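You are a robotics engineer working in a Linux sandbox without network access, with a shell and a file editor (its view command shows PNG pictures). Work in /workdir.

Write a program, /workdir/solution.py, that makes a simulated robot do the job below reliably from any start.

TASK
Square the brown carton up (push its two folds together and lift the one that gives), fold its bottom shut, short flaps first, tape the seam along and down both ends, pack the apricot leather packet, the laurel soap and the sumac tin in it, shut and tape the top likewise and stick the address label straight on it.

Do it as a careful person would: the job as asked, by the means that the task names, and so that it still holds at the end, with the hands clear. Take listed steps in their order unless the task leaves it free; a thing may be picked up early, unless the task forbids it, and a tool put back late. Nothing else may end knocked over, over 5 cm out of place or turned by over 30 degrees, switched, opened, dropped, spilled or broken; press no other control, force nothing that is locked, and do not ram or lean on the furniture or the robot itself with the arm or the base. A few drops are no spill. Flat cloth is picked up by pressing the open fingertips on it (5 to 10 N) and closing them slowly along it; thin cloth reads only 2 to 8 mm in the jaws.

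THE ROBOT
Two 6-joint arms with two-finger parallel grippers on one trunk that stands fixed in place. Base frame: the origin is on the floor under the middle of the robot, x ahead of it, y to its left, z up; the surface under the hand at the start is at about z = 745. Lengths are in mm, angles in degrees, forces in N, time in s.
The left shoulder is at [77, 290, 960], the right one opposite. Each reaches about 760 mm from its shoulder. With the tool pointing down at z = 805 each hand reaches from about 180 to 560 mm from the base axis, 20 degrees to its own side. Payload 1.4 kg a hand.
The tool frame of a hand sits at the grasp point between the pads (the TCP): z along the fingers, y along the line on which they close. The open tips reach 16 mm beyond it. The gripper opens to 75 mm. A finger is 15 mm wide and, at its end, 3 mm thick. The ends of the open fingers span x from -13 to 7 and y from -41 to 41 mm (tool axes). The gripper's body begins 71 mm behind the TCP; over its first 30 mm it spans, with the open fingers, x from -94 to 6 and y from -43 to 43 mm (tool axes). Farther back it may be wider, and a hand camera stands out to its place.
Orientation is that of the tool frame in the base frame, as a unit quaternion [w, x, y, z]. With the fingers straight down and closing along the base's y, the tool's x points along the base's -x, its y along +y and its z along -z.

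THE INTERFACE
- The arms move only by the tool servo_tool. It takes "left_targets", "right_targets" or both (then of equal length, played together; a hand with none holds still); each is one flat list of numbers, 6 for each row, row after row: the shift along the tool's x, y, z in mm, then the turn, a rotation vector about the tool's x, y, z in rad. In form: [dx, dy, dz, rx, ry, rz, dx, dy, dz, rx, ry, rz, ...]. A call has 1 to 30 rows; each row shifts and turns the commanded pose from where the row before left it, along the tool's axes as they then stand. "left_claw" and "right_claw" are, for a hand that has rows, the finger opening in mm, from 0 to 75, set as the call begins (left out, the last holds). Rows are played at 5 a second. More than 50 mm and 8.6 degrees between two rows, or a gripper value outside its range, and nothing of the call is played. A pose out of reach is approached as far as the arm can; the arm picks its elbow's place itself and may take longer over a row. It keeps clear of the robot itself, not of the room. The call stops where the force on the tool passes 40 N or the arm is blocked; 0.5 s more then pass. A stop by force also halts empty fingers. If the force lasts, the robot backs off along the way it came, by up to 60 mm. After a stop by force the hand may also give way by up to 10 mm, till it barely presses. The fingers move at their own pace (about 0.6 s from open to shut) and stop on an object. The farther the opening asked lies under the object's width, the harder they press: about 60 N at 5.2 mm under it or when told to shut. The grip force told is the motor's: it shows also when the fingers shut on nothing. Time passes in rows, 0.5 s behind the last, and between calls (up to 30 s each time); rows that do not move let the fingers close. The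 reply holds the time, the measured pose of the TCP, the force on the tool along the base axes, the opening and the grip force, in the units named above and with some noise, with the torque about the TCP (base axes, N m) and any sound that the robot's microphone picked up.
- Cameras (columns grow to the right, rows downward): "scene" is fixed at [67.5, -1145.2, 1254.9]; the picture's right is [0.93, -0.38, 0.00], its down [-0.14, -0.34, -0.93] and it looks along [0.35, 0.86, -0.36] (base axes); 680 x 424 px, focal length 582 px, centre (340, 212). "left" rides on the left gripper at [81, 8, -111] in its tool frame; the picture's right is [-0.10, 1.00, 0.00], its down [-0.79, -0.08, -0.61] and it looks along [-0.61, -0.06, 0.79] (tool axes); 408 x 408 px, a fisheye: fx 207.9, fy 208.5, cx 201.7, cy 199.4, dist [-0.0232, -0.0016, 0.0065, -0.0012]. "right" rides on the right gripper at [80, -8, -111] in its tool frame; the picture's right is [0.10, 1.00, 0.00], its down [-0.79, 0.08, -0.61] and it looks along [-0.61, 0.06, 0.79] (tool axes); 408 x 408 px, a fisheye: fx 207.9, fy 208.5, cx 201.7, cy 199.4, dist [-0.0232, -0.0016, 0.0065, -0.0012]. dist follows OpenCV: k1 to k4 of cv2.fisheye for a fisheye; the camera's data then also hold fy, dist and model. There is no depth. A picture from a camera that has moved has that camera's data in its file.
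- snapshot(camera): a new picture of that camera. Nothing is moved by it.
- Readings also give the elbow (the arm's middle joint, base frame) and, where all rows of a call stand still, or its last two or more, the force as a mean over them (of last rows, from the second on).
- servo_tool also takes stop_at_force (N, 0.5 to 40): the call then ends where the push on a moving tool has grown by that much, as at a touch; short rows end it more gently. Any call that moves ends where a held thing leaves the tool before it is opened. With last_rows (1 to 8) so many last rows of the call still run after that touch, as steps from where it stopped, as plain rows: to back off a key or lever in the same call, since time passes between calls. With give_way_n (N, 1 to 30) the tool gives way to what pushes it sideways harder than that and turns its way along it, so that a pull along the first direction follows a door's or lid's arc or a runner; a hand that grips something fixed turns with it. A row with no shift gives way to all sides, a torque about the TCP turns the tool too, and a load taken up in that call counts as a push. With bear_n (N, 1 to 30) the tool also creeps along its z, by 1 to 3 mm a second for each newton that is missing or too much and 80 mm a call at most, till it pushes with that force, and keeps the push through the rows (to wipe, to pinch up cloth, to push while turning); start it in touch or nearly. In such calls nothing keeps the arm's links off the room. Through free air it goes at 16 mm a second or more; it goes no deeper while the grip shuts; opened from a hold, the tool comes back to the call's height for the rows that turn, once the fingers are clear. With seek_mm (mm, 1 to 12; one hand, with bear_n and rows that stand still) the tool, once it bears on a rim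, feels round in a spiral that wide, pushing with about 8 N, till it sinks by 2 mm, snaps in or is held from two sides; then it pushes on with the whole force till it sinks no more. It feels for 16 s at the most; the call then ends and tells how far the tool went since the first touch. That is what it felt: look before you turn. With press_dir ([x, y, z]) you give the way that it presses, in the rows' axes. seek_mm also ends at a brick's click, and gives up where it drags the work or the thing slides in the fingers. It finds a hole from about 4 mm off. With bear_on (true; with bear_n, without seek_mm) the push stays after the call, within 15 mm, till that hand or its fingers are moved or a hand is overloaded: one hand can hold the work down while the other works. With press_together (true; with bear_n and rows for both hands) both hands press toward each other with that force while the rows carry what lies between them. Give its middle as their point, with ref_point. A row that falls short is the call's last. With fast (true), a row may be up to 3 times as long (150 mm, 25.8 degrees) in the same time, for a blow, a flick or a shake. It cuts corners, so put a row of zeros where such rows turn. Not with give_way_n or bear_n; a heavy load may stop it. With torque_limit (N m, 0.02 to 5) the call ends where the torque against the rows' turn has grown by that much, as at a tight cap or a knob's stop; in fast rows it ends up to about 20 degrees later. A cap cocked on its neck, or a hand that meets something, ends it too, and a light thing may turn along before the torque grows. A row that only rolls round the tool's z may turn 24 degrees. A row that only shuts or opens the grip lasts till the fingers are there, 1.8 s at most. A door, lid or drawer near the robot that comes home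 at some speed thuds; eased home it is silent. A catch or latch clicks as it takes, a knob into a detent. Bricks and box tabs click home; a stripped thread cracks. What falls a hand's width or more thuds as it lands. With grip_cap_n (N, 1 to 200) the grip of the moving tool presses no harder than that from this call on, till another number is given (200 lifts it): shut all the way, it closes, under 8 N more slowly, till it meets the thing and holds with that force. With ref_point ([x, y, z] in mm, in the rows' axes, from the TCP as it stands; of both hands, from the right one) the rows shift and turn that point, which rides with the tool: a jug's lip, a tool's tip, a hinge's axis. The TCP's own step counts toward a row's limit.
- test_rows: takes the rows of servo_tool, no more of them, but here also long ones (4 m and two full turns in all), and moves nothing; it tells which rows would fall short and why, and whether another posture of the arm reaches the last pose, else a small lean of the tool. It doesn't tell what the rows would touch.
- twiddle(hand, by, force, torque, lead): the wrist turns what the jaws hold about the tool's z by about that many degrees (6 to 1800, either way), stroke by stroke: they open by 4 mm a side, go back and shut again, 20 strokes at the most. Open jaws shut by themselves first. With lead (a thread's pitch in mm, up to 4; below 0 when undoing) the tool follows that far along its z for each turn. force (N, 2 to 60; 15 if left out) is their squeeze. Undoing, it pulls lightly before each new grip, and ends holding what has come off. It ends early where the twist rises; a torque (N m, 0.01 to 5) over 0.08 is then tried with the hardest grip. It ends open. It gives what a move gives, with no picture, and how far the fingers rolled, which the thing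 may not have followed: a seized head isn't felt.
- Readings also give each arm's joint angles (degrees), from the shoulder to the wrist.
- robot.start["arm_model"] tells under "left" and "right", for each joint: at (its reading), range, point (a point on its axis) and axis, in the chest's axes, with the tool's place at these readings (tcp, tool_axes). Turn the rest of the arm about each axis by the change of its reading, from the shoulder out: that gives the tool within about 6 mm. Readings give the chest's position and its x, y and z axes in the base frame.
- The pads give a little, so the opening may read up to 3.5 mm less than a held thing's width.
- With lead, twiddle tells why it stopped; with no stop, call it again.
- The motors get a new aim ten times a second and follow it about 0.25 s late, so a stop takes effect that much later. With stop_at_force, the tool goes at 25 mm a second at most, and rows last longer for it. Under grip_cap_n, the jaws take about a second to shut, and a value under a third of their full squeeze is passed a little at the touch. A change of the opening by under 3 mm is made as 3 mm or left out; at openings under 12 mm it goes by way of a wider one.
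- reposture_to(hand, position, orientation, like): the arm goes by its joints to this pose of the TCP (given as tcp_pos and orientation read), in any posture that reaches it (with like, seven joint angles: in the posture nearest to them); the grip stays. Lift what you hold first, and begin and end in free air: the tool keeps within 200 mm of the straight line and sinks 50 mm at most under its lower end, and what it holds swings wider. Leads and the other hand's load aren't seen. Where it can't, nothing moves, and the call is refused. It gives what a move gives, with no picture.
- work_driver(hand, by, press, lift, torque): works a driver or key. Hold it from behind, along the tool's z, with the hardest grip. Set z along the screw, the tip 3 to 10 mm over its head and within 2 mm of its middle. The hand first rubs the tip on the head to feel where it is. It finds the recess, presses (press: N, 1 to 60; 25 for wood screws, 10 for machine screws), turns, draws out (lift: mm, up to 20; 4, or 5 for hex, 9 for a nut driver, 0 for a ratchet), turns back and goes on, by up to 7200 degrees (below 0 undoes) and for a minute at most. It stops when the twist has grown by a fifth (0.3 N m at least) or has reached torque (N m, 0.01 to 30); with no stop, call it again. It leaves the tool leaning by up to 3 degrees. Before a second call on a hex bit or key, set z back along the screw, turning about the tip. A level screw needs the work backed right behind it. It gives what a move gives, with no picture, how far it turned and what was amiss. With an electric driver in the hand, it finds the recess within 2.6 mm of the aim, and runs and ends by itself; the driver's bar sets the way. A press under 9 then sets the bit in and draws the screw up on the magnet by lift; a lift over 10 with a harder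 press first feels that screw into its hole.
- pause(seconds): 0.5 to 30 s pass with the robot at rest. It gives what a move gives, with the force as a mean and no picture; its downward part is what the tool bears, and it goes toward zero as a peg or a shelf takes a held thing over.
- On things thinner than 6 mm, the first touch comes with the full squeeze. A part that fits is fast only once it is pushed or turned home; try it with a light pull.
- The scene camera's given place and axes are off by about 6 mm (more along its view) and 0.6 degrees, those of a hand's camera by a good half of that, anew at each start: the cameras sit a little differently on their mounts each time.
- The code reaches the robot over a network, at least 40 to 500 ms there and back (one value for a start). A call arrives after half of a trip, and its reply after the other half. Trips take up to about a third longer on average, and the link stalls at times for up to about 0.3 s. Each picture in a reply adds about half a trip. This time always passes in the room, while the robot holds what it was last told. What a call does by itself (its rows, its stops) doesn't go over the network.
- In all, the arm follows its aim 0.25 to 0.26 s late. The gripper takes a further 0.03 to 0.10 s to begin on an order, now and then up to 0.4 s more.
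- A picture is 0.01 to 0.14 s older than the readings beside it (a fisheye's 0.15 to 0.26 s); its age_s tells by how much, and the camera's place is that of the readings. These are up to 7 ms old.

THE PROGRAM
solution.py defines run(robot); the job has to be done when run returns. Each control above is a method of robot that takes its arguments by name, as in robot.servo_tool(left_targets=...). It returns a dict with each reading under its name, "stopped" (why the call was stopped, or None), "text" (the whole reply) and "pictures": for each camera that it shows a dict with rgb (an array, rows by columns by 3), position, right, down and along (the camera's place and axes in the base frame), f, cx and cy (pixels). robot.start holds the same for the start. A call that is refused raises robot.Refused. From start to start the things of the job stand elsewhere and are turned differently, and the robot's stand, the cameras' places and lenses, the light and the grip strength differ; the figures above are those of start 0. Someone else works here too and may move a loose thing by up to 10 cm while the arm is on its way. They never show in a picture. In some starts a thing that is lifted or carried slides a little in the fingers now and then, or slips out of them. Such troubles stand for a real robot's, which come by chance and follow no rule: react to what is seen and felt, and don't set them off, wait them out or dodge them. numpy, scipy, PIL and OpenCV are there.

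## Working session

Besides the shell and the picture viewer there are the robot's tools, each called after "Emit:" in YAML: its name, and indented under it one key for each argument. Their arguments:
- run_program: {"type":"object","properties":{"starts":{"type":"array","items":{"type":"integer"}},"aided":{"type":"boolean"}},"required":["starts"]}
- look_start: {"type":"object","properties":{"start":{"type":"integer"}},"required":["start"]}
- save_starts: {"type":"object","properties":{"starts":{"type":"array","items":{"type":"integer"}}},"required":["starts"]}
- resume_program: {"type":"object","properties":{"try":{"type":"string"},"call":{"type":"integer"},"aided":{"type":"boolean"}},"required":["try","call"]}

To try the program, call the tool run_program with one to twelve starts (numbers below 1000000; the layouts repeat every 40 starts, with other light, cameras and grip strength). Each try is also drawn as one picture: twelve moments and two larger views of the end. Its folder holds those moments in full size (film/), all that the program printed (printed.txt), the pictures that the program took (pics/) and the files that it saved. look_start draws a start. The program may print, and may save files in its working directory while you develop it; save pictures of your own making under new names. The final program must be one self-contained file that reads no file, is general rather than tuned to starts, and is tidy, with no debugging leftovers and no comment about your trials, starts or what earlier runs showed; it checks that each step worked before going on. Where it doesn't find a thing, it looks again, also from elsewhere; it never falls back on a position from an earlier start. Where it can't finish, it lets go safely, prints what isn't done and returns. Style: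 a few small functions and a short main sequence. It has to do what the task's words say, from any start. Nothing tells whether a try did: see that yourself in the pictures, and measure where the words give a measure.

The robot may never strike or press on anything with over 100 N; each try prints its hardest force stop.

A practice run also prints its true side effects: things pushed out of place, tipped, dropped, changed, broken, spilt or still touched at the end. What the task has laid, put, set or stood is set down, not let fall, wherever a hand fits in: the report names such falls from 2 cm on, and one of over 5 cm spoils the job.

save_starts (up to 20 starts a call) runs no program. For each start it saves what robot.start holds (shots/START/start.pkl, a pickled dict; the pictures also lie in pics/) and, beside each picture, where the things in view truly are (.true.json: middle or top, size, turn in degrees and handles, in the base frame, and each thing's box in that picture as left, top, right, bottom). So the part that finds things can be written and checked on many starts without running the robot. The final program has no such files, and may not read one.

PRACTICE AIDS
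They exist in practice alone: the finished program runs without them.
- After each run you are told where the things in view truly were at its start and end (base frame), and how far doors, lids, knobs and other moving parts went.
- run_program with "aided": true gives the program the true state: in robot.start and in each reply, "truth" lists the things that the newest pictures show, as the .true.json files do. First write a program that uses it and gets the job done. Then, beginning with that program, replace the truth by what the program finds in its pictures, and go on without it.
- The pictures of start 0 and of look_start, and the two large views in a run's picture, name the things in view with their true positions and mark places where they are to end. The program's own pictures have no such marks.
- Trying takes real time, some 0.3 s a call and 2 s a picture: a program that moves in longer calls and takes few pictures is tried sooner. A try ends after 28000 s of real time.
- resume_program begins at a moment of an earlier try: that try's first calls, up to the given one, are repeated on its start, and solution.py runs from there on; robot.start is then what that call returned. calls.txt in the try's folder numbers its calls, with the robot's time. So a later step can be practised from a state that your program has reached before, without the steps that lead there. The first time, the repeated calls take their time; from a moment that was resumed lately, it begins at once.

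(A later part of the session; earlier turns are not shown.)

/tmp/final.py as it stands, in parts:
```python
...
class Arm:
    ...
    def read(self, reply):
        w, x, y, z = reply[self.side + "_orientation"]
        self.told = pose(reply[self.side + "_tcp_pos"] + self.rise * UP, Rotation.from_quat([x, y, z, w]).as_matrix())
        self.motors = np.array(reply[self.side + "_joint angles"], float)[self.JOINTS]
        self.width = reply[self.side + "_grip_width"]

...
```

View /workdir/v/b.png

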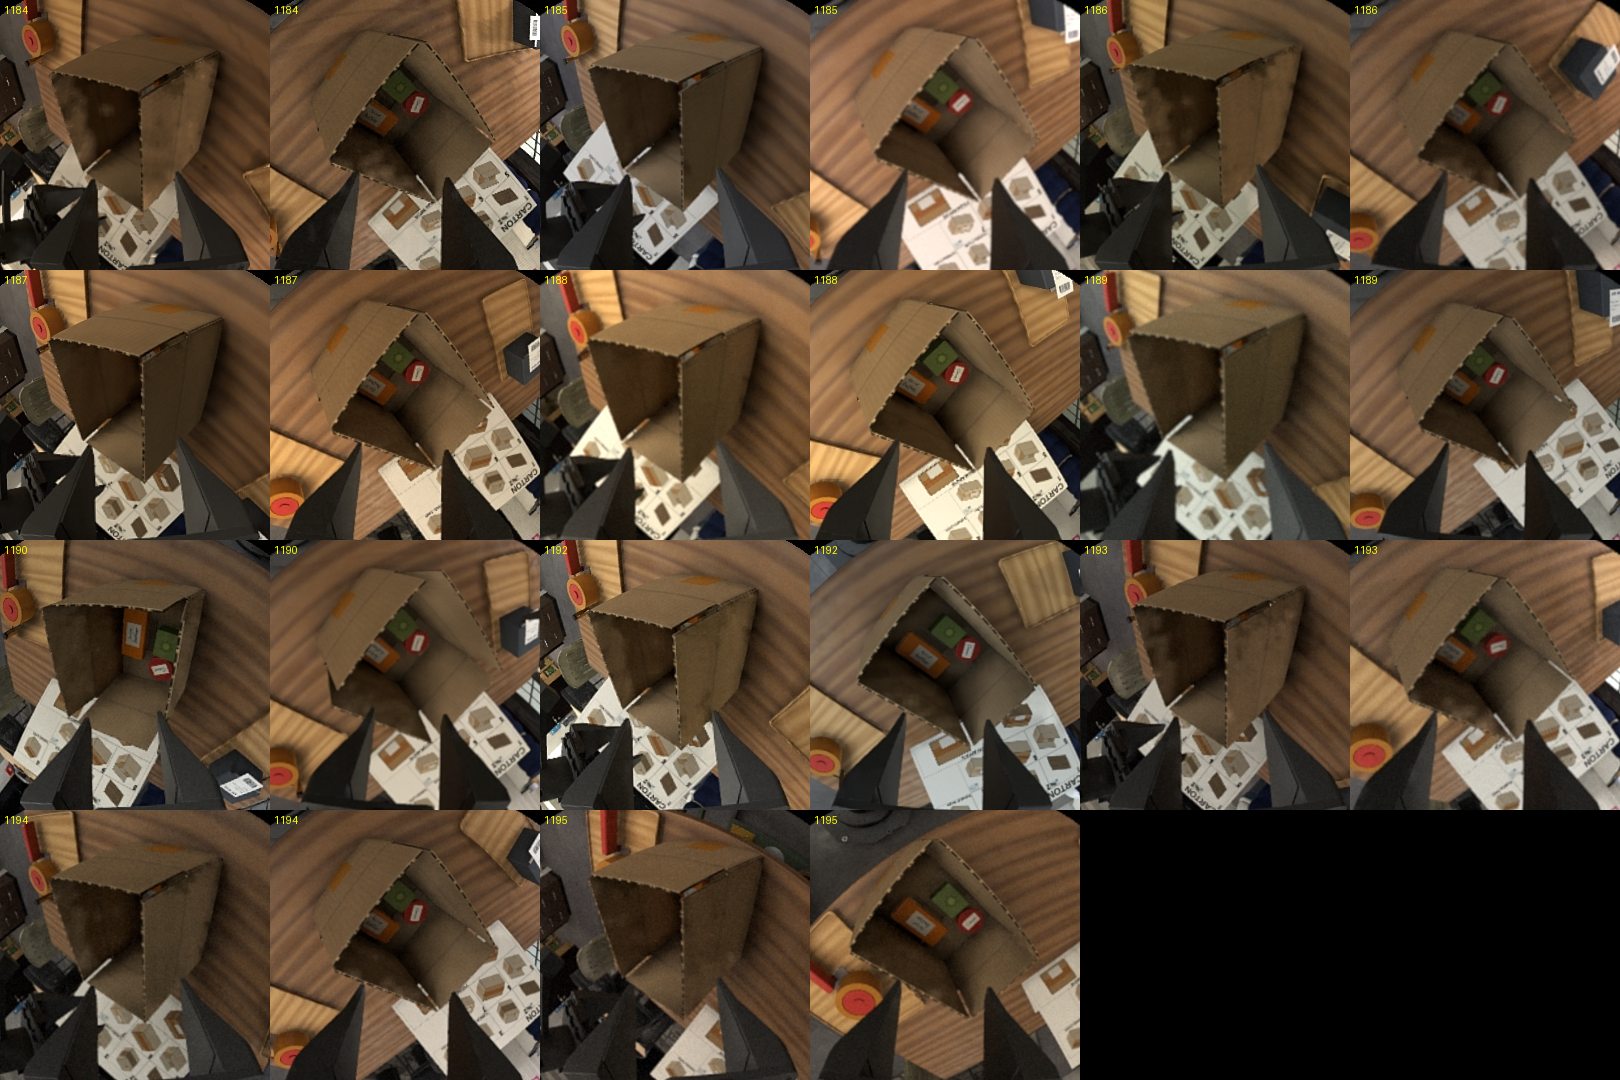

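View /workdir/v/a.png

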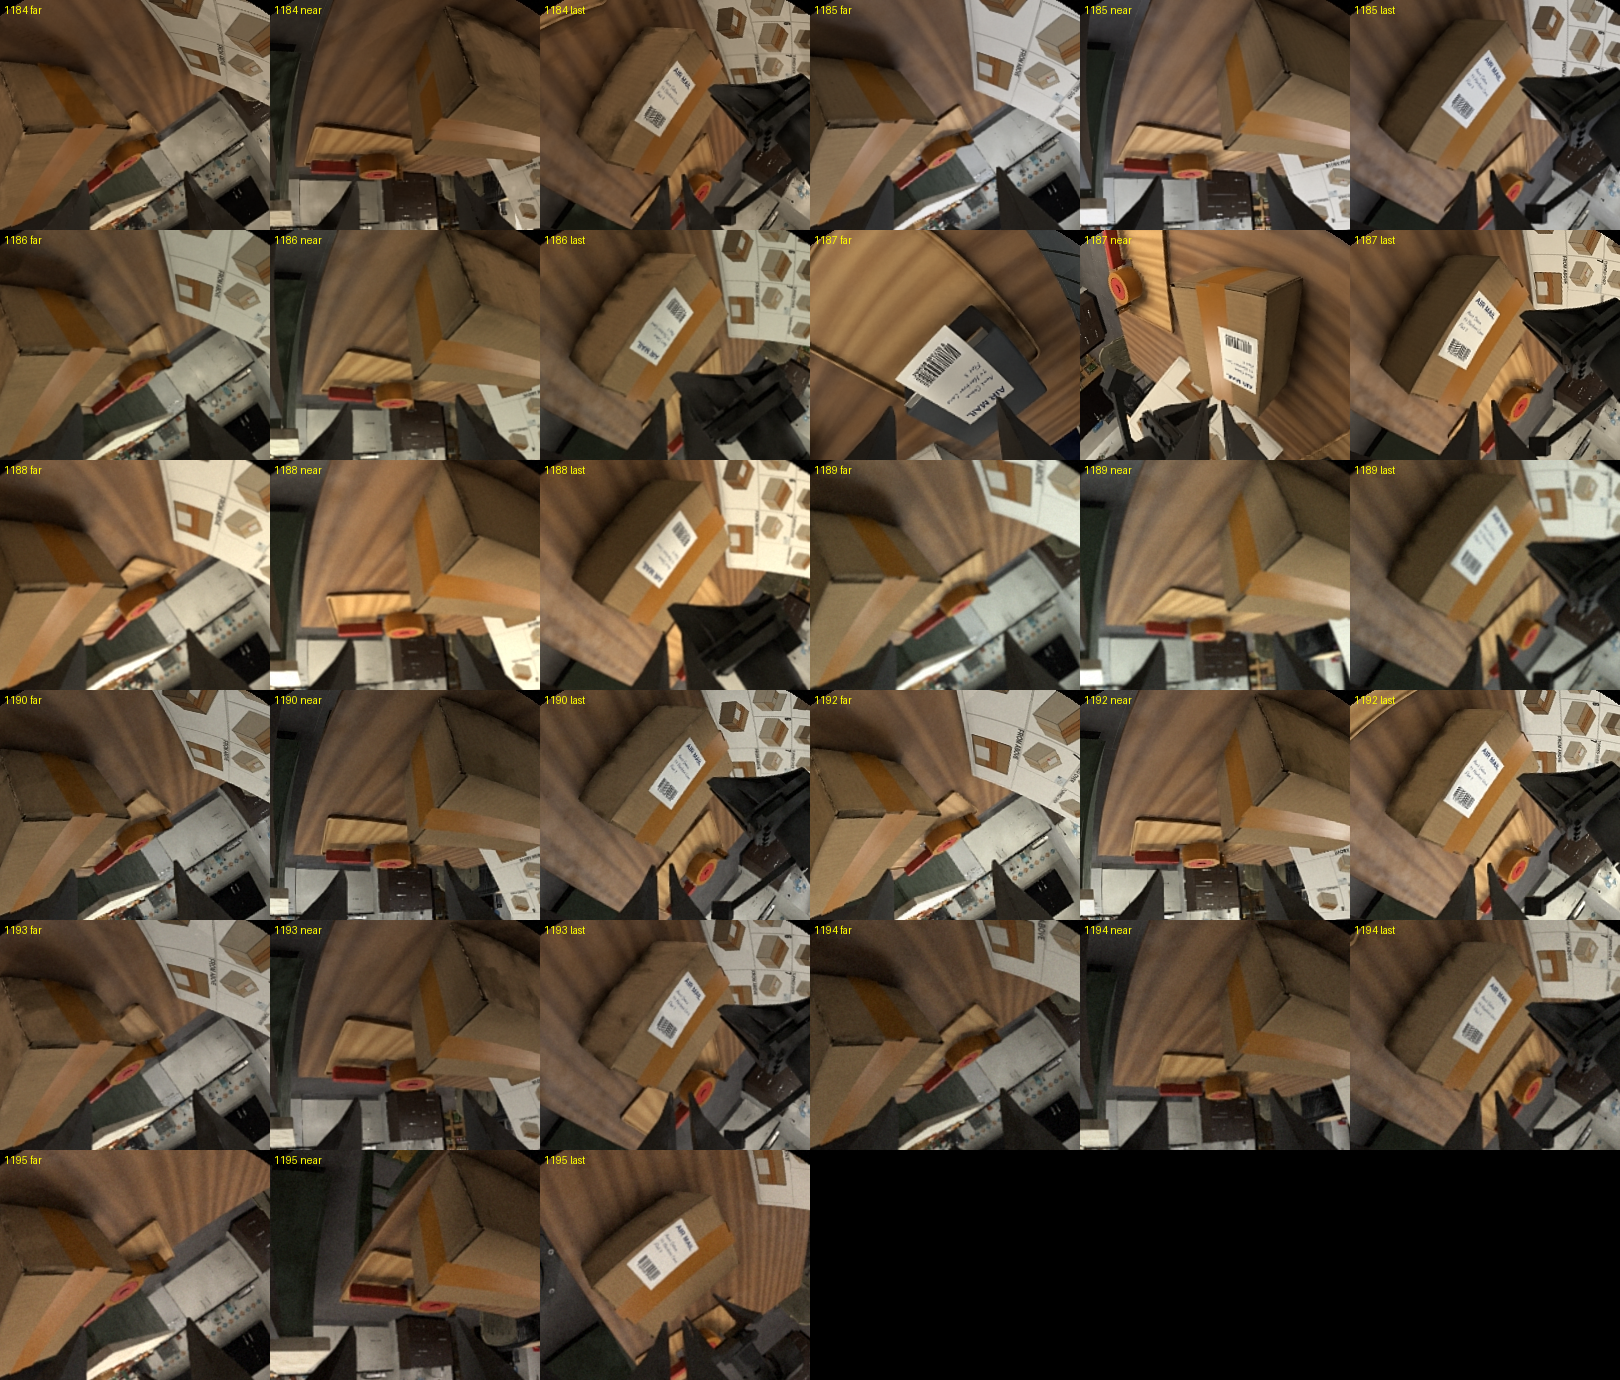

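```bash
cd /workdir && python3 dev/final.py && cp solution.py dev/final_103.py && diff dev/final_099.py dev/final_103.py; python3 -c "import ast;ast.parse(open('solution.py').read())" && grep -n "dbg\|snap(\|open(" solution.py
```

```text
2393 lines
1204c1204
<     bot.known.update(corner=2, bent=-29)
---
>     bot.known.update(corner=2, bent=-29, laid=C)
1252,1253c1252,1253
<     for guess, enough in ((corner, 0.43), (10, 0.36), (30, 0.36), (55, 0.36), (90, 0.36)):
<         if best[0] < enough:
---
>     for guess in (corner, 10, 30, 55, 90):
>         if best[0] < 0.43:
1262a1263,1265
>     if bot.tries and bot.known["corner"] < 25 and gap(bot.known["carton"], bot.known["laid"])[0] > 20:
>         slide_flat(bot, bot.known["carton"], bot.known["laid"])
>         see_tube(bot, 12)
1270,1271c1273,1277
<     bot.move(left=left(-124, -4, 5), right=right(start, 10, 12), left_push=-UP, speed=40, hold=2)
<     floor = at(inv(C) @ arm.true(), arm.contact)[2]
---
>     for z in (-4, -9, -14):
>         bot.move(left=left(-124, z, 5), right=right(start, 10, 12), left_push=-UP, speed=40, hold=2)
>         floor = at(inv(C) @ arm.true(), arm.contact)[2]
>         if floor > z + 1:
>             break
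```

Emit:
run_program:
  starts: [1196,1197,1198,1199,1200,1201,1202,1203,1204,1205,1206,1231]

```text
start 1196: the program ran to its end; ended at 1779 s after 790 calls; force stops 0; side effects: none; picture: runs/103_start1196/film.png
truly, at the start (base frame, mm): apricot leather packet middle [456.0, 265.0, 760.0], turned -67.0 degrees; brown carton inside top [390.0, -3.0, 823.0], turned -92.0 degrees; laurel soap middle [387.0, -308.0, 766.0], turned -88.0 degrees; sumac tin middle [487.0, -309.0, 763.0], turned -92.0 degrees; address label middle [582.0, 320.0, 825.0], turned -67.0 degrees; brown carton back bottom flap middle [341.0, -152.0, 756.0], turned to 0.0 degrees (shut 90.0, open 0.0); brown carton back wall middle [435.0, -154.0, 756.0], turned to 178.0 degrees (shut 90.0, open 0.0); brown carton left bottom flap middle [350.0, 33.0, 753.0], turned to 0.0 degrees (shut 90.0, open 0.0); brown carton front bottom flap middle [345.0, -2.0, 747.0], turned to 0.0 degrees (shut 90.0, open 0.0); brown carton left wall middle [440.0, 30.0, 753.0], turned to 2.0 degrees (shut 90.0, open 0.0); brown carton back top flap middle [529.0, -157.0, 756.0], turned to 0.0 degrees (shut 90.0, open 0.0); brown carton left top flap middle [530.0, 28.0, 753.0], turned to 0.0 degrees (shut 90.0, open 0.0); label tray middle [543.0, 303.0, 751.0], turned -67.0 degrees; tape gun tray middle [450.0, -393.0, 751.0], turned -92.0 degrees; red tape gun middle [447.0, -437.0, 779.0], turned -2.0 degrees; label feeder middle [613.0, 333.0, 787.0], turned -67.0 degrees
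truly, at the end (base frame, mm): brown carton middle [488.0, -126.0, 802.0], turned -164.0 degrees; address label middle [450.0, -16.0, 860.0], turned -73.0 degrees; red tape gun middle [442.0, -434.0, 779.0], turned -2.0 degrees; tape gun tray middle [450.0, -393.0, 751.0], turned -92.0 degrees; balcony door left sash middle [589.0, 541.0, 1107.0], slid to 0.0 (shut 0.0, open 600.0); label tray middle [543.0, 303.0, 751.0], turned -67.0 degrees; label feeder middle [613.0, 333.0, 787.0], turned -67.0 degrees; brown carton front top flap middle [478.0, -89.0, 858.0], turned to 90.4 degrees (shut 90.0, open 0.0); brown carton right top flap middle [393.0, -71.0, 850.0], turned to 96.5 degrees (shut 90.0, open 0.0); brown carton right wall middle [357.0, -83.0, 802.0], turned to 87.5 degrees (shut 90.0, open 0.0); brown carton back top flap middle [451.0, -17.0, 858.0], turned to 90.5 degrees (shut 90.0, open 0.0); brown carton back wall middle [441.0, 20.0, 802.0], turned to 92.5 degrees (shut 90.0, open 0.0); grooved pillar middle [468.0, -513.0, 634.0], turned -90.0 degrees; brown carton left top flap middle [536.0, -35.0, 849.0], turned to 97.4 degrees (shut 90.0, open 0.0); grooved pillar middle [532.0, -513.0, 634.0], turned -90.0 degrees; pane tray middle [500.0, -403.0, 595.0], turned -90.0 degrees
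truly, parts that move: brown carton back bottom flap turns from 90 (shut) to 0 (open) degrees: 0 at the start, -58.8 to 90.6 on the way, 90 at the end; brown carton back wall turns from 90 (shut) to 0 (open) degrees: 178 at the start, 45 to 178 on the way, 92.5 at the end; brown carton left bottom flap turns from 90 (shut) to 0 (open) degrees: 0 at the start, 0 to 161.1 on the way, 89.7 at the end; brown carton front bottom flap turns from 90 (shut) to 0 (open) degrees: 0 at the start, 0 to 90.5 on the way, 90 at the end; brown carton left wall turns from 90 (shut) to 0 (open) degrees: 2 at the start, 2 to 135 on the way, 87.5 at the end; brown carton back top flap turns from 90 (shut) to 0 (open) degrees: 0 at the start, -8 to 90.5 on the way, 90.5 at the end; brown carton left top flap turns from 90 (shut) to 0 (open) degrees: 0 at the start, -2.3 to 160.2 on the way, 97.4 at the end; brown carton front top flap turns from 90 (shut) to 0 (open) degrees: 0 at the start, -0.8 to 90.5 on the way, 90.4 at the end
what the left hand held has slipped out
Done.

start 1197: the program ran to its end; ended at 2025 s after 893 calls; force stops 0; side effects: none; picture: runs/103_start1197/film.png
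truly, at the start (base frame, mm): apricot leather packet middle [443.0, 517.0, 760.0], turned -78.0 degrees; brown carton inside top [424.0, 236.0, 823.0], turned -88.0 degrees; laurel soap middle [518.0, -239.0, 766.0], turned 99.0 degrees; sumac tin middle [418.0, -250.0, 763.0], turned 95.0 degrees; address label middle [578.0, 546.0, 825.0], turned -78.0 degrees; red tape gun middle [444.0, -117.0, 779.0], turned -175.0 degrees; tape gun tray middle [446.0, -162.0, 751.0], turned 95.0 degrees; brown carton left bottom flap middle [382.0, 270.0, 753.0], turned to 0.0 degrees (shut 90.0, open 0.0); label tray middle [536.0, 537.0, 751.0], turned -78.0 degrees; brown carton front bottom flap middle [379.0, 234.0, 747.0], turned to 0.0 degrees (shut 90.0, open 0.0)
truly, at the end (base frame, mm): brown carton middle [438.0, 28.0, 802.0], turned -167.0 degrees; brown carton inside top [420.0, 103.0, 753.0], turned -167.0 degrees; address label middle [404.0, 140.0, 860.0], turned -75.0 degrees; brown carton back top flap middle [405.0, 139.0, 858.0], turned to 90.5 degrees (shut 90.0, open 0.0); brown carton back wall middle [396.0, 176.0, 802.0], turned to 92.6 degrees (shut 90.0, open 0.0); brown carton left top flap middle [489.0, 118.0, 848.0], turned to 99.3 degrees (shut 90.0, open 0.0); brown carton right top flap middle [345.0, 87.0, 850.0], turned to 97.0 degrees (shut 90.0, open 0.0); brown carton front top flap middle [429.0, 66.0, 858.0], turned to 90.5 degrees (shut 90.0, open 0.0); red tape gun middle [450.0, -127.0, 779.0], turned -174.0 degrees; brown carton left wall middle [526.0, 128.0, 802.0], turned to 87.4 degrees (shut 90.0, open 0.0); tape gun tray middle [453.0, -163.0, 751.0], turned 94.0 degrees; label tray middle [536.0, 537.0, 751.0],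 turned -78.0 degrees; brown carton right wall middle [308.0, 77.0, 802.0], turned to 87.4 degrees (shut 90.0, open 0.0); label feeder middle [611.0, 553.0, 787.0], turned -78.0 degrees; brown carton front bottom flap middle [429.0, 66.0, 747.0], turned to 90.0 degrees (shut 90.0, open 0.0); grooved pillar middle [582.0, -263.0, 634.0], turned -90.0 degrees
truly, parts that move: brown carton left bottom flap turns from 90 (shut) to 0 (open) degrees: 0 at the start, -1.2 to 153.9 on the way, 89.7 at the end; brown carton front bottom flap turns from 90 (shut) to 0 (open) degrees: 0 at the start, 0 to 90.4 on the way, 90 at the end; brown carton back bottom flap turns from 90 (shut) to 0 (open) degrees: 0 at the start, -57.3 to 90.5 on the way, 90 at the end; brown carton right bottom flap turns from 90 (shut) to 0 (open) degrees: -0 at the start, -0 to 160.2 on the way, 89.7 at the end; brown carton back wall turns from 90 (shut) to 0 (open) degrees: 178 at the start, 45 to 178 on the way, 92.6 at the end; brown carton right wall turns from 90 (shut) to 0 (open) degrees: 2 at the start, 2 to 92.5 on the way, 87.4 at the end; brown carton back top flap turns from 90 (shut) to 0 (open) degrees: 0 at the start, -7.8 to 90.5 on the way, 90.5 at the end; brown carton left wall turns from 90 (shut) to 0 (open) degrees: 2 at the start, 2 to 135 on the way, 87.4 at the end
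Done.

start 1198: the program ran to its end; ended at 1953 s after 776 calls; force stops 0; side effects: none; picture: runs/103_start1198/film.png
truly, at the start (base frame, mm): brown carton middle [394.0, -48.0, 747.0], turned -87.0 degrees; apricot leather packet middle [585.0, 323.0, 760.0], turned 99.0 degrees; brown carton inside top [344.0, -50.0, 823.0], turned -87.0 degrees; laurel soap middle [428.0, -367.0, 766.0], turned -87.0 degrees; sumac tin middle [528.0, -366.0, 763.0], turned -91.0 degrees; address label middle [449.0, 301.0, 825.0], turned 99.0 degrees; brown carton back bottom flap middle [307.0, -202.0, 756.0], turned to 0.0 degrees (shut 90.0, open 0.0); brown carton front bottom flap middle [300.0, -52.0, 747.0], turned to 0.0 degrees (shut 90.0, open 0.0); brown carton back wall middle [400.0, -198.0, 756.0], turned to 178.0 degrees (shut 90.0, open 0.0); brown carton right bottom flap middle [312.0, -237.0, 749.0], turned to -0.0 degrees (shut 90.0, open 0.0); brown carton left bottom flap middle [302.0, -17.0, 753.0], turned to 0.0 degrees (shut 90.0, open 0.0); brown carton right wall middle [402.0, -233.0, 749.0], turned to 2.0 degrees (shut 90.0, open 0.0); label feeder middle [416.0, 296.0, 787.0], turned 99.0 degrees; brown carton left wall middle [392.0, -13.0, 753.0], turned to 2.0 degrees (shut 90.0, open 0.0); brown carton back top flap middle [494.0, -194.0, 756.0], turned to 0.0 degrees (shut 90.0, open 0.0); brown carton front top flap middle [488.0, -44.0, 747.0], turned to 0.0 degrees (shut 90.0, open 0.0)
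truly, at the end (base frame, mm): brown carton middle [476.0, -130.0, 802.0], turned -167.0 degrees; address label middle [443.0, -15.0, 860.0], turned 105.0 degrees; label feeder middle [416.0, 296.0, 787.0], turned 99.0 degrees; label tray middle [491.0, 308.0, 751.0], turned 99.0 degrees; red tape gun middle [486.0, -499.0, 779.0], turned -2.0 degrees; tape gun tray middle [491.0, -451.0, 751.0], turned -91.0 degrees; balcony door left sash middle [589.0, 541.0, 1107.0], slid to 0.0 (shut 0.0, open 600.0); brown carton front top flap middle [468.0, -92.0, 858.0], turned to 90.4 degrees (shut 90.0, open 0.0); brown carton right top flap middle [384.0, -71.0, 849.0], turned to 97.1 degrees (shut 90.0, open 0.0); brown carton right wall middle [347.0, -80.0, 802.0], turned to 87.5 degrees (shut 90.0, open 0.0); brown carton back top flap middle [444.0, -19.0, 858.0], turned to 90.5 degrees (shut 90.0, open 0.0); brown carton left top flap middle [529.0, -40.0, 850.0], turned to 96.4 degrees (shut 90.0, open 0.0); brown carton back wall middle [436.0, 19.0, 802.0], turned to 92.5 degrees (shut 90.0, open 0.0); brown carton left wall middle [565.0, -30.0, 802.0], turned to 87.5 degrees (shut 90.0, open 0.0)
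truly, parts that move: brown carton back bottom flap turns from 90 (shut) to 0 (open) degrees: 0 at the start, -59.7 to 90.5 on the way, 90 at the end; brown carton front bottom flap turns from 90 (shut) to 0 (open) degrees: 0 at the start, 0 to 90.4 on the way, 90 at the end; brown carton back wall turns from 90 (shut) to 0 (open) degrees: 178 at the start, 45 to 178 on the way, 92.5 at the end; brown carton right bottom flap turns from 90 (shut) to 0 (open) degrees: -0 at the start, -0 to 157.1 on the way, 89.7 at the end; brown carton left bottom flap turns from 90 (shut) to 0 (open) degrees: 0 at the start, 0 to 154.3 on the way, 89.7 at the end; brown carton right wall turns from 90 (shut) to 0 (open) degrees: 2 at the start, 2 to 135 on the way, 87.5 at the end; brown carton left wall turns from 90 (shut) to 0 (open) degrees: 2 at the start, 2 to 135 on the way, 87.5 at the end; brown carton back top flap turns from 90 (shut) to 0 (open) degrees: 0 at the start, -8 to 90.5 on the way, 90.5 at the end
Done.

start 1199: the program ran to its end; ended at 1799 s after 798 calls; force stops 0; side effects: none; picture: runs/103_start1199/film.png
truly, at the start (base frame, mm): apricot leather packet middle [642.0, 292.0, 760.0], turned 90.0 degrees; brown carton inside top [399.0, -34.0, 823.0], turned -96.0 degrees; laurel soap middle [355.0, -367.0, 766.0], turned -85.0 degrees; sumac tin middle [455.0, -362.0, 763.0], turned -89.0 degrees; address label middle [504.0, 292.0, 825.0], turned 90.0 degrees; brown carton left bottom flap middle [362.0, 5.0, 753.0], turned to 0.0 degrees (shut 90.0, open 0.0); brown carton back bottom flap middle [339.0, -178.0, 756.0], turned to 0.0 degrees (shut 90.0, open 0.0); brown carton front bottom flap middle [355.0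, -29.0, 747.0], turned to 0.0 degrees (shut 90.0, open 0.0); brown carton left wall middle [452.0, -4.0, 753.0], turned to 2.0 degrees (shut 90.0, open 0.0); label feeder middle [471.0, 292.0, 787.0], turned 90.0 degrees; brown carton back wall middle [433.0, -188.0, 756.0], turned to 178.0 degrees (shut 90.0, open 0.0); brown carton left top flap middle [541.0, -13.0, 753.0], turned to 0.0 degrees (shut 90.0, open 0.0); brown carton front top flap middle [541.0, -48.0, 747.0], turned to 0.0 degrees (shut 90.0, open 0.0); label tray middle [547.0, 292.0, 751.0], turned 90.0 degrees; brown carton back top flap middle [526.0, -197.0, 756.0], turned to 0.0 degrees (shut 90.0, open 0.0)
truly, at the end (base frame, mm): brown carton middle [470.0, -106.0, 802.0], turned -166.0 degrees; address label middle [429.0, 1.0, 860.0], turned 106.0 degrees; label feeder middle [472.0, 294.0, 787.0], turned 87.0 degrees; red tape gun middle [421.0, -496.0, 779.0], turned 1.0 degrees; tape gun tray middle [427.0, -449.0, 751.0], turned -90.0 degrees; balcony door left sash middle [589.0, 541.0, 1107.0], slid to 0.0 (shut 0.0, open 600.0); brown carton front top flap middle [461.0, -68.0, 858.0], turned to 90.6 degrees (shut 90.0, open 0.0); label tray middle [548.0, 290.0, 751.0], turned 87.0 degrees; brown carton right top flap middle [377.0, -48.0, 850.0], turned to 96.7 degrees (shut 90.0, open 0.0); brown carton right wall middle [340.0, -58.0, 802.0], turned to 88.0 degrees (shut 90.0, open 0.0); brown carton back top flap middle [437.0, 5.0, 858.0], turned to 90.5 degrees (shut 90.0, open 0.0); brown carton left top flap middle [521.0, -15.0, 848.0], turned to 98.9 degrees (shut 90.0, open 0.0); brown carton back wall middle [428.0, 42.0, 802.0], turned to 92.0 degrees (shut 90.0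, open 0.0); brown carton left wall middle [557.0, -5.0, 802.0], turned to 88.0 degrees (shut 90.0, open 0.0); carton leaflet middle [758.0, -171.0, 878.0], turned -85.0 degrees
truly, parts that move: brown carton left bottom flap turns from 90 (shut) to 0 (open) degrees: 0 at the start, 0 to 156.4 on the way, 89.7 at the end; brown carton back bottom flap turns from 90 (shut) to 0 (open) degrees: 0 at the start, -59.7 to 90.6 on the way, 90 at the end; brown carton front bottom flap turns from 90 (shut) to 0 (open) degrees: 0 at the start, 0 to 90.5 on the way, 90 at the end; brown carton left wall turns from 90 (shut) to 0 (open) degrees: 2 at the start, 2 to 135 on the way, 88 at the end; brown carton back wall turns from 90 (shut) to 0 (open) degrees: 178 at the start, 45 to 178 on the way, 92 at the end; brown carton left top flap turns from 90 (shut) to 0 (open) degrees: 0 at the start, -2.7 to 162.8 on the way, 98.9 at the end; brown carton front top flap turns from 90 (shut) to 0 (open) degrees: 0 at the start, -0.9 to 90.6 on the way, 90.6 at the end; brown carton back top flap turns from 90 (shut) to 0 (open) degrees: 0 at the start, -7.6 to 90.6 on the way, 90.5 at the end
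Done.

start 1200: the program ran to its end; ended at 1890 s after 786 calls; force stops 0; side effects: none; picture: runs/103_start1200/film.png
truly, at the start (base frame, mm): apricot leather packet middle [465.0, 384.0, 760.0], turned -177.0 degrees; brown carton inside top [351.0, -27.0, 823.0], turned -79.0 degrees; laurel soap middle [343.0, -368.0, 766.0], turned -74.0 degrees; sumac tin middle [440.0, -346.0, 763.0], turned -78.0 degrees; address label middle [473.0, 246.0, 825.0], turned -177.0 degrees; brown carton back bottom flap middle [337.0, -183.0, 756.0], turned to 0.0 degrees (shut 90.0, open 0.0); brown carton right bottom flap middle [348.0, -216.0, 749.0], turned to -0.0 degrees (shut 90.0, open 0.0); brown carton front bottom flap middle [308.0, -36.0, 747.0], turned to 0.0 degrees (shut 90.0, open 0.0); brown carton back wall middle [429.0, -164.0, 756.0], turned to 178.0 degrees (shut 90.0, open 0.0); brown carton left bottom flap middle [305.0, 0.0, 753.0], turned to 0.0 degrees (shut 90.0, open 0.0); label feeder middle [475.0, 213.0, 787.0], turned -177.0 degrees; brown carton left wall middle [393.0, 17.0, 753.0], turned to 2.0 degrees (shut 90.0, open 0.0); brown carton right wall middle [436.0, -199.0, 749.0], turned to 2.0 degrees (shut 90.0, open 0.0); brown carton left top flap middle [481.0, 35.0, 753.0], turned to 0.0 degrees (shut 90.0, open 0.0); brown carton back top flap middle [521.0, -146.0, 756.0], turned to 0.0 degrees (shut 90.0, open 0.0); brown carton right top flap middle [524.0, -181.0, 749.0], turned to -0.0 degrees (shut 90.0, open 0.0)
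truly, at the end (base frame, mm): brown carton middle [475.0, -115.0, 802.0], turned -163.0 degrees; address label middle [433.0, -6.0, 860.0], turned 108.0 degrees; red tape gun middle [425.0, -482.0, 779.0], turned 14.0 degrees; tape gun tray middle [420.0, -435.0, 751.0], turned -77.0 degrees; label tray middle [472.0, 290.0, 751.0], turned -177.0 degrees; label feeder middle [476.0, 214.0, 787.0], turned -177.0 degrees; balcony door left sash middle [589.0, 541.0, 1107.0], slid to 0.0 (shut 0.0, open 600.0); brown carton front top flap middle [464.0, -78.0, 858.0], turned to 90.4 degrees (shut 90.0, open 0.0); brown carton right top flap middle [378.0, -62.0, 850.0], turned to 95.8 degrees (shut 90.0, open 0.0); brown carton right wall middle [342.0, -75.0, 802.0], turned to 87.5 degrees (shut 90.0, open 0.0); brown carton back top flap middle [435.0, -6.0, 858.0], turned to 90.5 degrees (shut 90.0, open 0.0); brown carton left top flap middle [521.0, -22.0, 849.0], turned to 97.8 degrees (shut 90.0, open 0.0); brown carton back wall middle [424.0, 30.0, 802.0], turned to 92.5 degrees (shut 90.0, open 0.0); brown carton left wall middle [556.0, -10.0, 802.0], turned to 87.5 degrees (shut 90.0, open 0.0)
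truly, parts that move: brown carton back bottom flap turns from 90 (shut) to 0 (open) degrees: 0 at the start, -58.5 to 90.6 on the way, 90 at the end; brown carton right bottom flap turns from 90 (shut) to 0 (open) degrees: -0 at the start, -0.1 to 162.2 on the way, 89.7 at the end; brown carton front bottom flap turns from 90 (shut) to 0 (open) degrees: 0 at the start, 0 to 90.5 on the way, 90 at the end; brown carton back wall turns from 90 (shut) to 0 (open) degrees: 178 at the start, 45 to 178 on the way, 92.5 at the end; brown carton left bottom flap turns from 90 (shut) to 0 (open) degrees: 0 at the start, 0 to 157.2 on the way, 89.7 at the end; brown carton left wall turns from 90 (shut) to 0 (open) degrees: 2 at the start, 2 to 135 on the way, 87.5 at the end; brown carton right wall turns from 90 (shut) to 0 (open) degrees: 2 at the start, 2 to 135 on the way, 87.5 at the end; brown carton left top flap turns from 90 (shut) to 0 (open) degrees: 0 at the start, -2.8 to 160.7 on the way, 97.8 at the end
Done.

start 1201: the program ran to its end; ended at 1865 s after 801 calls; force stops 0; side effects: none; picture: runs/103_start1201/film.png
truly, at the start (base frame, mm): brown carton middle [450.0, 102.0, 747.0], turned -90.0 degrees; apricot leather packet middle [505.0, 384.0, 760.0], turned 69.0 degrees; brown carton inside top [400.0, 102.0, 823.0], turned -90.0 degrees; laurel soap middle [369.0, -213.0, 766.0], turned -82.0 degrees; sumac tin middle [468.0, -204.0, 763.0], turned -86.0 degrees; address label middle [376.0, 433.0, 825.0], turned 69.0 degrees; label feeder middle [345.0, 445.0, 787.0], turned 69.0 degrees; brown carton back bottom flap middle [356.0, -48.0, 756.0], turned to 0.0 degrees (shut 90.0, open 0.0); brown carton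 front bottom flap middle [356.0, 102.0, 747.0], turned to 0.0 degrees (shut 90.0, open 0.0); brown carton back wall middle [450.0, -48.0, 756.0], turned to 178.0 degrees (shut 90.0, open 0.0); brown carton left bottom flap middle [360.0, 137.0, 753.0], turned to 0.0 degrees (shut 90.0, open 0.0); label tray middle [416.0, 418.0, 751.0], turned 69.0 degrees; brown carton left wall middle [450.0, 137.0, 753.0], turned to 2.0 degrees (shut 90.0, open 0.0); brown carton back top flap middle [544.0, -48.0, 756.0], turned to 0.0 degrees (shut 90.0, open 0.0); tape gun tray middle [440.0, -291.0, 751.0], turned -86.0 degrees; brown carton front top flap middle [544.0, 102.0, 747.0], turned to 0.0 degrees (shut 90.0, open 0.0)
truly, at the end (base frame, mm): brown carton middle [469.0, -105.0, 802.0], turned -170.0 degrees; address label middle [444.0, 9.0, 860.0], turned -81.0 degrees; label feeder middle [345.0, 445.0, 787.0], turned 69.0 degrees; red tape gun middle [432.0, -332.0, 779.0], turned 1.0 degrees; label tray middle [416.0, 418.0, 751.0], turned 69.0 degrees; tape gun tray middle [436.0, -290.0, 751.0], turned -86.0 degrees; brown carton front top flap middle [462.0, -68.0, 858.0], turned to 90.4 degrees (shut 90.0, open 0.0); balcony door left sash middle [589.0, 641.0, 1107.0], slid to 0.0 (shut 0.0, open 600.0); brown carton right top flap middle [379.0, -42.0, 850.0], turned to 96.9 degrees (shut 90.0, open 0.0); brown carton back wall middle [436.0, 45.0, 802.0], turned to 92.5 degrees (shut 90.0, open 0.0); brown carton back top flap middle [442.0, 7.0, 858.0], turned to 90.5 degrees (shut 90.0, open 0.0); brown carton right wall middle [342.0, -50.0, 802.0], turned to 87.5 degrees (shut 90.0, open 0.0); brown carton left top flap middle [525.0, -19.0, 851.0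], turned to 95.4 degrees (shut 90.0, open 0.0); carton leaflet middle [748.0, 156.0, 878.0], turned -78.0 degrees
truly, parts that move: brown carton back bottom flap turns from 90 (shut) to 0 (open) degrees: 0 at the start, -59.2 to 90.5 on the way, 90 at the end; brown carton front bottom flap turns from 90 (shut) to 0 (open) degrees: 0 at the start, 0 to 90.5 on the way, 90 at the end; brown carton back wall turns from 90 (shut) to 0 (open) degrees: 178 at the start, 45 to 178 on the way, 92.5 at the end; brown carton left bottom flap turns from 90 (shut) to 0 (open) degrees: 0 at the start, 0 to 156.7 on the way, 89.7 at the end; brown carton left wall turns from 90 (shut) to 0 (open) degrees: 2 at the start, 2 to 135 on the way, 87.5 at the end; brown carton back top flap turns from 90 (shut) to 0 (open) degrees: 0 at the start, -7.4 to 90.5 on the way, 90.5 at the end; brown carton front top flap turns from 90 (shut) to 0 (open) degrees: 0 at the start, -0.6 to 90.5 on the way, 90.4 at the end; brown carton left top flap turns from 90 (shut) to 0 (open) degrees: 0 at the start, -2.4 to 157.5 on the way, 95.4 at the end
Done.

start 1202: the program ran to its end; ended at 1922 s after 751 calls; force stops 0; side effects: none; picture: runs/103_start1202/film.png
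truly, at the start (base frame, mm): apricot leather packet middle [303.0, 278.0, 760.0], turned -106.0 degrees; brown carton inside top [369.0, -52.0, 823.0], turned -91.0 degrees; laurel soap middle [296.0, -395.0, 766.0], turned -81.0 degrees; sumac tin middle [396.0, -386.0, 763.0], turned -85.0 degrees; address label middle [436.0, 240.0, 825.0], turned -106.0 degrees; brown carton back bottom flap middle [321.0, -201.0, 756.0], turned to 0.0 degrees (shut 90.0, open 0.0); brown carton right bottom flap middle [324.0, -236.0, 749.0], turned to -0.0 degrees (shut 90.0, open 0.0); brown carton left bottom flap middle [329.0, -16.0, 753.0], turned to 0.0 degrees (shut 90.0, open 0.0); brown carton back wall middle [415.0, -203.0, 756.0], turned to 178.0 degrees (shut 90.0, open 0.0); brown carton right wall middle [414.0, -239.0, 749.0], turned to 2.0 degrees (shut 90.0, open 0.0); brown carton front bottom flap middle [324.0, -51.0, 747.0], turned to 0.0 degrees (shut 90.0, open 0.0); brown carton left wall middle [419.0, -18.0, 753.0], turned to 2.0 degrees (shut 90.0, open 0.0); brown carton back top flap middle [508.0, -206.0, 756.0], turned to 0.0 degrees (shut 90.0, open 0.0); brown carton right top flap middle [504.0, -241.0, 749.0], turned to -0.0 degrees (shut 90.0, open 0.0); label feeder middle [468.0, 231.0, 787.0], turned -106.0 degrees; label tray middle [395.0, 252.0, 751.0], turned -106.0 degrees
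truly, at the end (base frame, mm): brown carton middle [466.0, -120.0, 802.0], turned -162.0 degrees; address label middle [418.0, -9.0, 860.0], turned -74.0 degrees; balcony door left sash middle [539.0, 541.0, 1107.0], slid to 0.0 (shut 0.0, open 600.0); red tape gun middle [370.0, -519.0, 779.0], turned 5.0 degrees; tape gun tray middle [372.0, -475.0, 751.0], turned -86.0 degrees; label feeder middle [468.0, 231.0, 787.0], turned -106.0 degrees; label tray middle [395.0, 252.0, 751.0], turned -106.0 degrees; brown carton front top flap middle [454.0, -84.0, 858.0], turned to 90.5 degrees (shut 90.0, open 0.0); brown carton right top flap middle [368.0, -71.0, 850.0], turned to 96.8 degrees (shut 90.0, open 0.0); brown carton right wall middle [332.0, -84.0, 802.0], turned to 87.4 degrees (shut 90.0, open 0.0); brown carton back top flap middle [423.0, -13.0, 858.0], turned to 90.5 degrees (shut 90.0, open 0.0); brown carton left top flap middle [510.0, -27.0, 847.0], turned to 100.2 degrees (shut 90.0, open 0.0); brown carton back wall middle [411.0, 23.0, 802.0], turned to 92.6 degrees (shut 90.0, open 0.0); brown carton left wall middle [545.0, -13.0, 802.0], turned to 87.4 degrees (shut 90.0, open 0.0)
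truly, parts that move: brown carton back bottom flap turns from 90 (shut) to 0 (open) degrees: 0 at the start, -60.6 to 90.6 on the way, 90 at the end; brown carton right bottom flap turns from 90 (shut) to 0 (open) degrees: -0 at the start, -0.1 to 161.6 on the way, 89.7 at the end; brown carton left bottom flap turns from 90 (shut) to 0 (open) degrees: 0 at the start, 0 to 154.2 on the way, 89.7 at the end; brown carton back wall turns from 90 (shut) to 0 (open) degrees: 178 at the start, 45 to 178 on the way, 92.6 at the end; brown carton right wall turns from 90 (shut) to 0 (open) degrees: 2 at the start, 2 to 135 on the way, 87.4 at the end; brown carton front bottom flap turns from 90 (shut) to 0 (open) degrees: 0 at the start, 0 to 90.4 on the way, 90 at the end; brown carton left wall turns from 90 (shut) to 0 (open) degrees: 2 at the start, 2 to 135 on the way, 87.4 at the end; brown carton back top flap turns from 90 (shut) to 0 (open) degrees: 0 at the start, -8 to 90.5 on the way, 90.5 at the end
Done.

start 1203: the program ran to its end; ended at 1936 s after 751 calls; force stops 0; side effects: none; picture: runs/103_start1203/film.png
truly, at the start (base frame, mm): apricot leather packet middle [493.0, 368.0, 760.0], turned -177.0 degrees; brown carton inside top [376.0, 0.0, 823.0], turned -106.0 degrees; laurel soap middle [368.0, -363.0, 766.0], turned -93.0 degrees; sumac tin middle [467.0, -374.0, 763.0], turned -97.0 degrees; address label middle [500.0, 230.0, 825.0], turned -177.0 degrees; brown carton back bottom flap middle [293.0, -133.0, 756.0], turned to 0.0 degrees (shut 90.0, open 0.0); brown carton right bottom flap middle [287.0, -167.0, 749.0], turned to -0.0 degrees (shut 90.0, open 0.0); brown carton back wall middle [383.0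, -158.0, 756.0], turned to 178.0 degrees (shut 90.0, open 0.0); brown carton left bottom flap middle [347.0, 44.0, 753.0], turned to 0.0 degrees (shut 90.0, open 0.0); brown carton right wall middle [374.0, -192.0, 749.0], turned to 2.0 degrees (shut 90.0, open 0.0); brown carton front bottom flap middle [334.0, 12.0, 747.0], turned to 0.0 degrees (shut 90.0, open 0.0); label feeder middle [502.0, 197.0, 787.0], turned -177.0 degrees; brown carton left wall middle [433.0, 20.0, 753.0], turned to 2.0 degrees (shut 90.0, open 0.0); brown carton back top flap middle [474.0, -183.0, 756.0], turned to 0.0 degrees (shut 90.0, open 0.0); brown carton right top flap middle [461.0, -216.0, 749.0], turned to -0.0 degrees (shut 90.0, open 0.0); brown carton front top flap middle [514.0, -39.0, 747.0], turned to 0.0 degrees (shut 90.0, open 0.0)
truly, at the end (base frame, mm): brown carton middle [477.0, -123.0, 802.0], turned -166.0 degrees; address label middle [445.0, -11.0, 860.0], turned 104.0 degrees; red tape gun middle [411.0, -495.0, 779.0], turned -8.0 degrees; tape gun tray middle [422.0, -454.0, 751.0], turned -97.0 degrees; balcony door left sash middle [589.0, 541.0, 1107.0], slid to 0.0 (shut 0.0, open 600.0); label tray middle [499.0, 273.0, 751.0], turned -177.0 degrees; label feeder middle [503.0, 197.0, 787.0], turned -177.0 degrees; brown carton front top flap middle [468.0, -86.0, 858.0], turned to 90.4 degrees (shut 90.0, open 0.0); brown carton right top flap middle [383.0, -66.0, 850.0], turned to 96.9 degrees (shut 90.0, open 0.0); brown carton right wall middle [347.0, -77.0, 802.0], turned to 87.5 degrees (shut 90.0, open 0.0); brown carton back top flap middle [443.0, -13.0, 858.0], turned to 90.5 degrees (shut 90.0, open 0.0); brown carton left top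 flap middle [528.0, -33.0, 849.0], turned to 97.4 degrees (shut 90.0, open 0.0); brown carton back wall middle [434.0, 24.0, 802.0], turned to 92.5 degrees (shut 90.0, open 0.0); brown carton left wall middle [564.0, -22.0, 802.0], turned to 87.5 degrees (shut 90.0, open 0.0)
truly, parts that move: brown carton back bottom flap turns from 90 (shut) to 0 (open) degrees: 0 at the start, -59.3 to 90.5 on the way, 90 at the end; brown carton right bottom flap turns from 90 (shut) to 0 (open) degrees: -0 at the start, -0 to 161.9 on the way, 89.7 at the end; brown carton back wall turns from 90 (shut) to 0 (open) degrees: 178 at the start, 45 to 178 on the way, 92.5 at the end; brown carton left bottom flap turns from 90 (shut) to 0 (open) degrees: 0 at the start, 0 to 154.8 on the way, 89.7 at the end; brown carton right wall turns from 90 (shut) to 0 (open) degrees: 2 at the start, 2 to 135 on the way, 87.5 at the end; brown carton front bottom flap turns from 90 (shut) to 0 (open) degrees: 0 at the start, 0 to 90.4 on the way, 90 at the end; brown carton left wall turns from 90 (shut) to 0 (open) degrees: 2 at the start, 2 to 135 on the way, 87.5 at the end; brown carton back top flap turns from 90 (shut) to 0 (open) degrees: 0 at the start, -8.3 to 90.5 on the way, 90.5 at the end
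Done.

start 1204: the program ran to its end; ended at 1818 s after 755 calls; force stops 0; side effects: none; picture: runs/103_start1204/film.png
truly, at the start (base frame, mm): apricot leather packet middle [354.0, 259.0, 760.0], turned -79.0 degrees; brown carton inside top [401.0, -6.0, 823.0], turned -103.0 degrees; laurel soap middle [389.0, -330.0, 766.0], turned -92.0 degrees; sumac tin middle [488.0, -339.0, 763.0], turned -96.0 degrees; address label middle [490.0, 286.0, 825.0], turned -79.0 degrees; brown carton back bottom flap middle [325.0, -142.0, 756.0], turned to 0.0 degrees (shut 90.0, open 0.0); brown carton right bottom flap middle [321.0, -177.0, 749.0], turned to -0.0 degrees (shut 90.0, open 0.0); brown carton back wall middle [416.0, -163.0, 756.0], turned to 178.0 degrees (shut 90.0, open 0.0); brown carton right wall middle [408.0, -197.0, 749.0], turned to 2.0 degrees (shut 90.0, open 0.0); brown carton left bottom flap middle [370.0, 38.0, 753.0], turned to 0.0 degrees (shut 90.0, open 0.0); brown carton front bottom flap middle [358.0, 4.0, 747.0], turned to 0.0 degrees (shut 90.0, open 0.0); label tray middle [448.0, 277.0, 751.0], turned -79.0 degrees; brown carton left wall middle [457.0, 18.0, 753.0], turned to 2.0 degrees (shut 90.0, open 0.0); brown carton back top flap middle [508.0, -184.0, 756.0], turned to 0.0 degrees (shut 90.0, open 0.0); brown carton right top flap middle [496.0, -217.0, 749.0], turned to -0.0 degrees (shut 90.0, open 0.0); label feeder middle [522.0, 292.0, 787.0], turned -79.0 degrees
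truly, at the end (base frame, mm): brown carton middle [487.0, -120.0, 802.0], turned -168.0 degrees; address label middle [453.0, -4.0, 860.0], turned -80.0 degrees; red tape gun middle [437.0, -465.0, 779.0], turned -6.0 degrees; label feeder middle [522.0, 292.0, 787.0], turned -79.0 degrees; tape gun tray middle [445.0, -420.0, 751.0], turned -96.0 degrees; label tray middle [448.0, 277.0, 751.0], turned -79.0 degrees; balcony door left sash middle [589.0, 541.0, 1107.0], slid to 0.0 (shut 0.0, open 600.0); brown carton front top flap middle [479.0, -83.0, 858.0], turned to 90.4 degrees (shut 90.0, open 0.0); brown carton right top flap middle [396.0, -59.0, 850.0], turned to 96.3 degrees (shut 90.0, open 0.0); brown carton right wall middle [359.0, -68.0, 802.0], turned to 87.4 degrees (shut 90.0, open 0.0); brown carton back wall middle [450.0, 29.0, 802.0], turned to 92.6 degrees (shut 90.0, open 0.0); brown carton back top flap middle [457.0, -9.0, 858.0], turned to 90.5 degrees (shut 90.0, open 0.0); brown carton front bottom flap middle [479.0, -83.0, 747.0], turned to 90.0 degrees (shut 90.0, open 0.0); brown carton left top flap middle [541.0, -32.0, 850.0], turned to 96.5 degrees (shut 90.0, open 0.0); brown carton left wall middle [578.0, -23.0, 802.0], turned to 87.4 degrees (shut 90.0, open 0.0)
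truly, parts that move: brown carton back bottom flap turns from 90 (shut) to 0 (open) degrees: 0 at the start, -59.7 to 90.4 on the way, 90 at the end; brown carton right bottom flap turns from 90 (shut) to 0 (open) degrees: -0 at the start, -0 to 156.6 on the way, 89.7 at the end; brown carton back wall turns from 90 (shut) to 0 (open) degrees: 178 at the start, 45 to 178 on the way, 92.6 at the end; brown carton right wall turns from 90 (shut) to 0 (open) degrees: 2 at the start, 2 to 135 on the way, 87.4 at the end; brown carton left bottom flap turns from 90 (shut) to 0 (open) degrees: 0 at the start, 0 to 153 on the way, 89.7 at the end; brown carton front bottom flap turns from 90 (shut) to 0 (open) degrees: 0 at the start, 0 to 90.4 on the way, 90 at the end; brown carton left wall turns from 90 (shut) to 0 (open) degrees: 2 at the start, 2 to 135 on the way, 87.4 at the end; brown carton back top flap turns from 90 (shut) to 0 (open) degrees: 0 at the start, -7.2 to 90.5 on the way, 90.5 at the end
Done.

start 1205: the program ran to its end; ended at 1878 s after 749 calls; force stops 0; side effects: none; picture: runs/103_start1205/film.png
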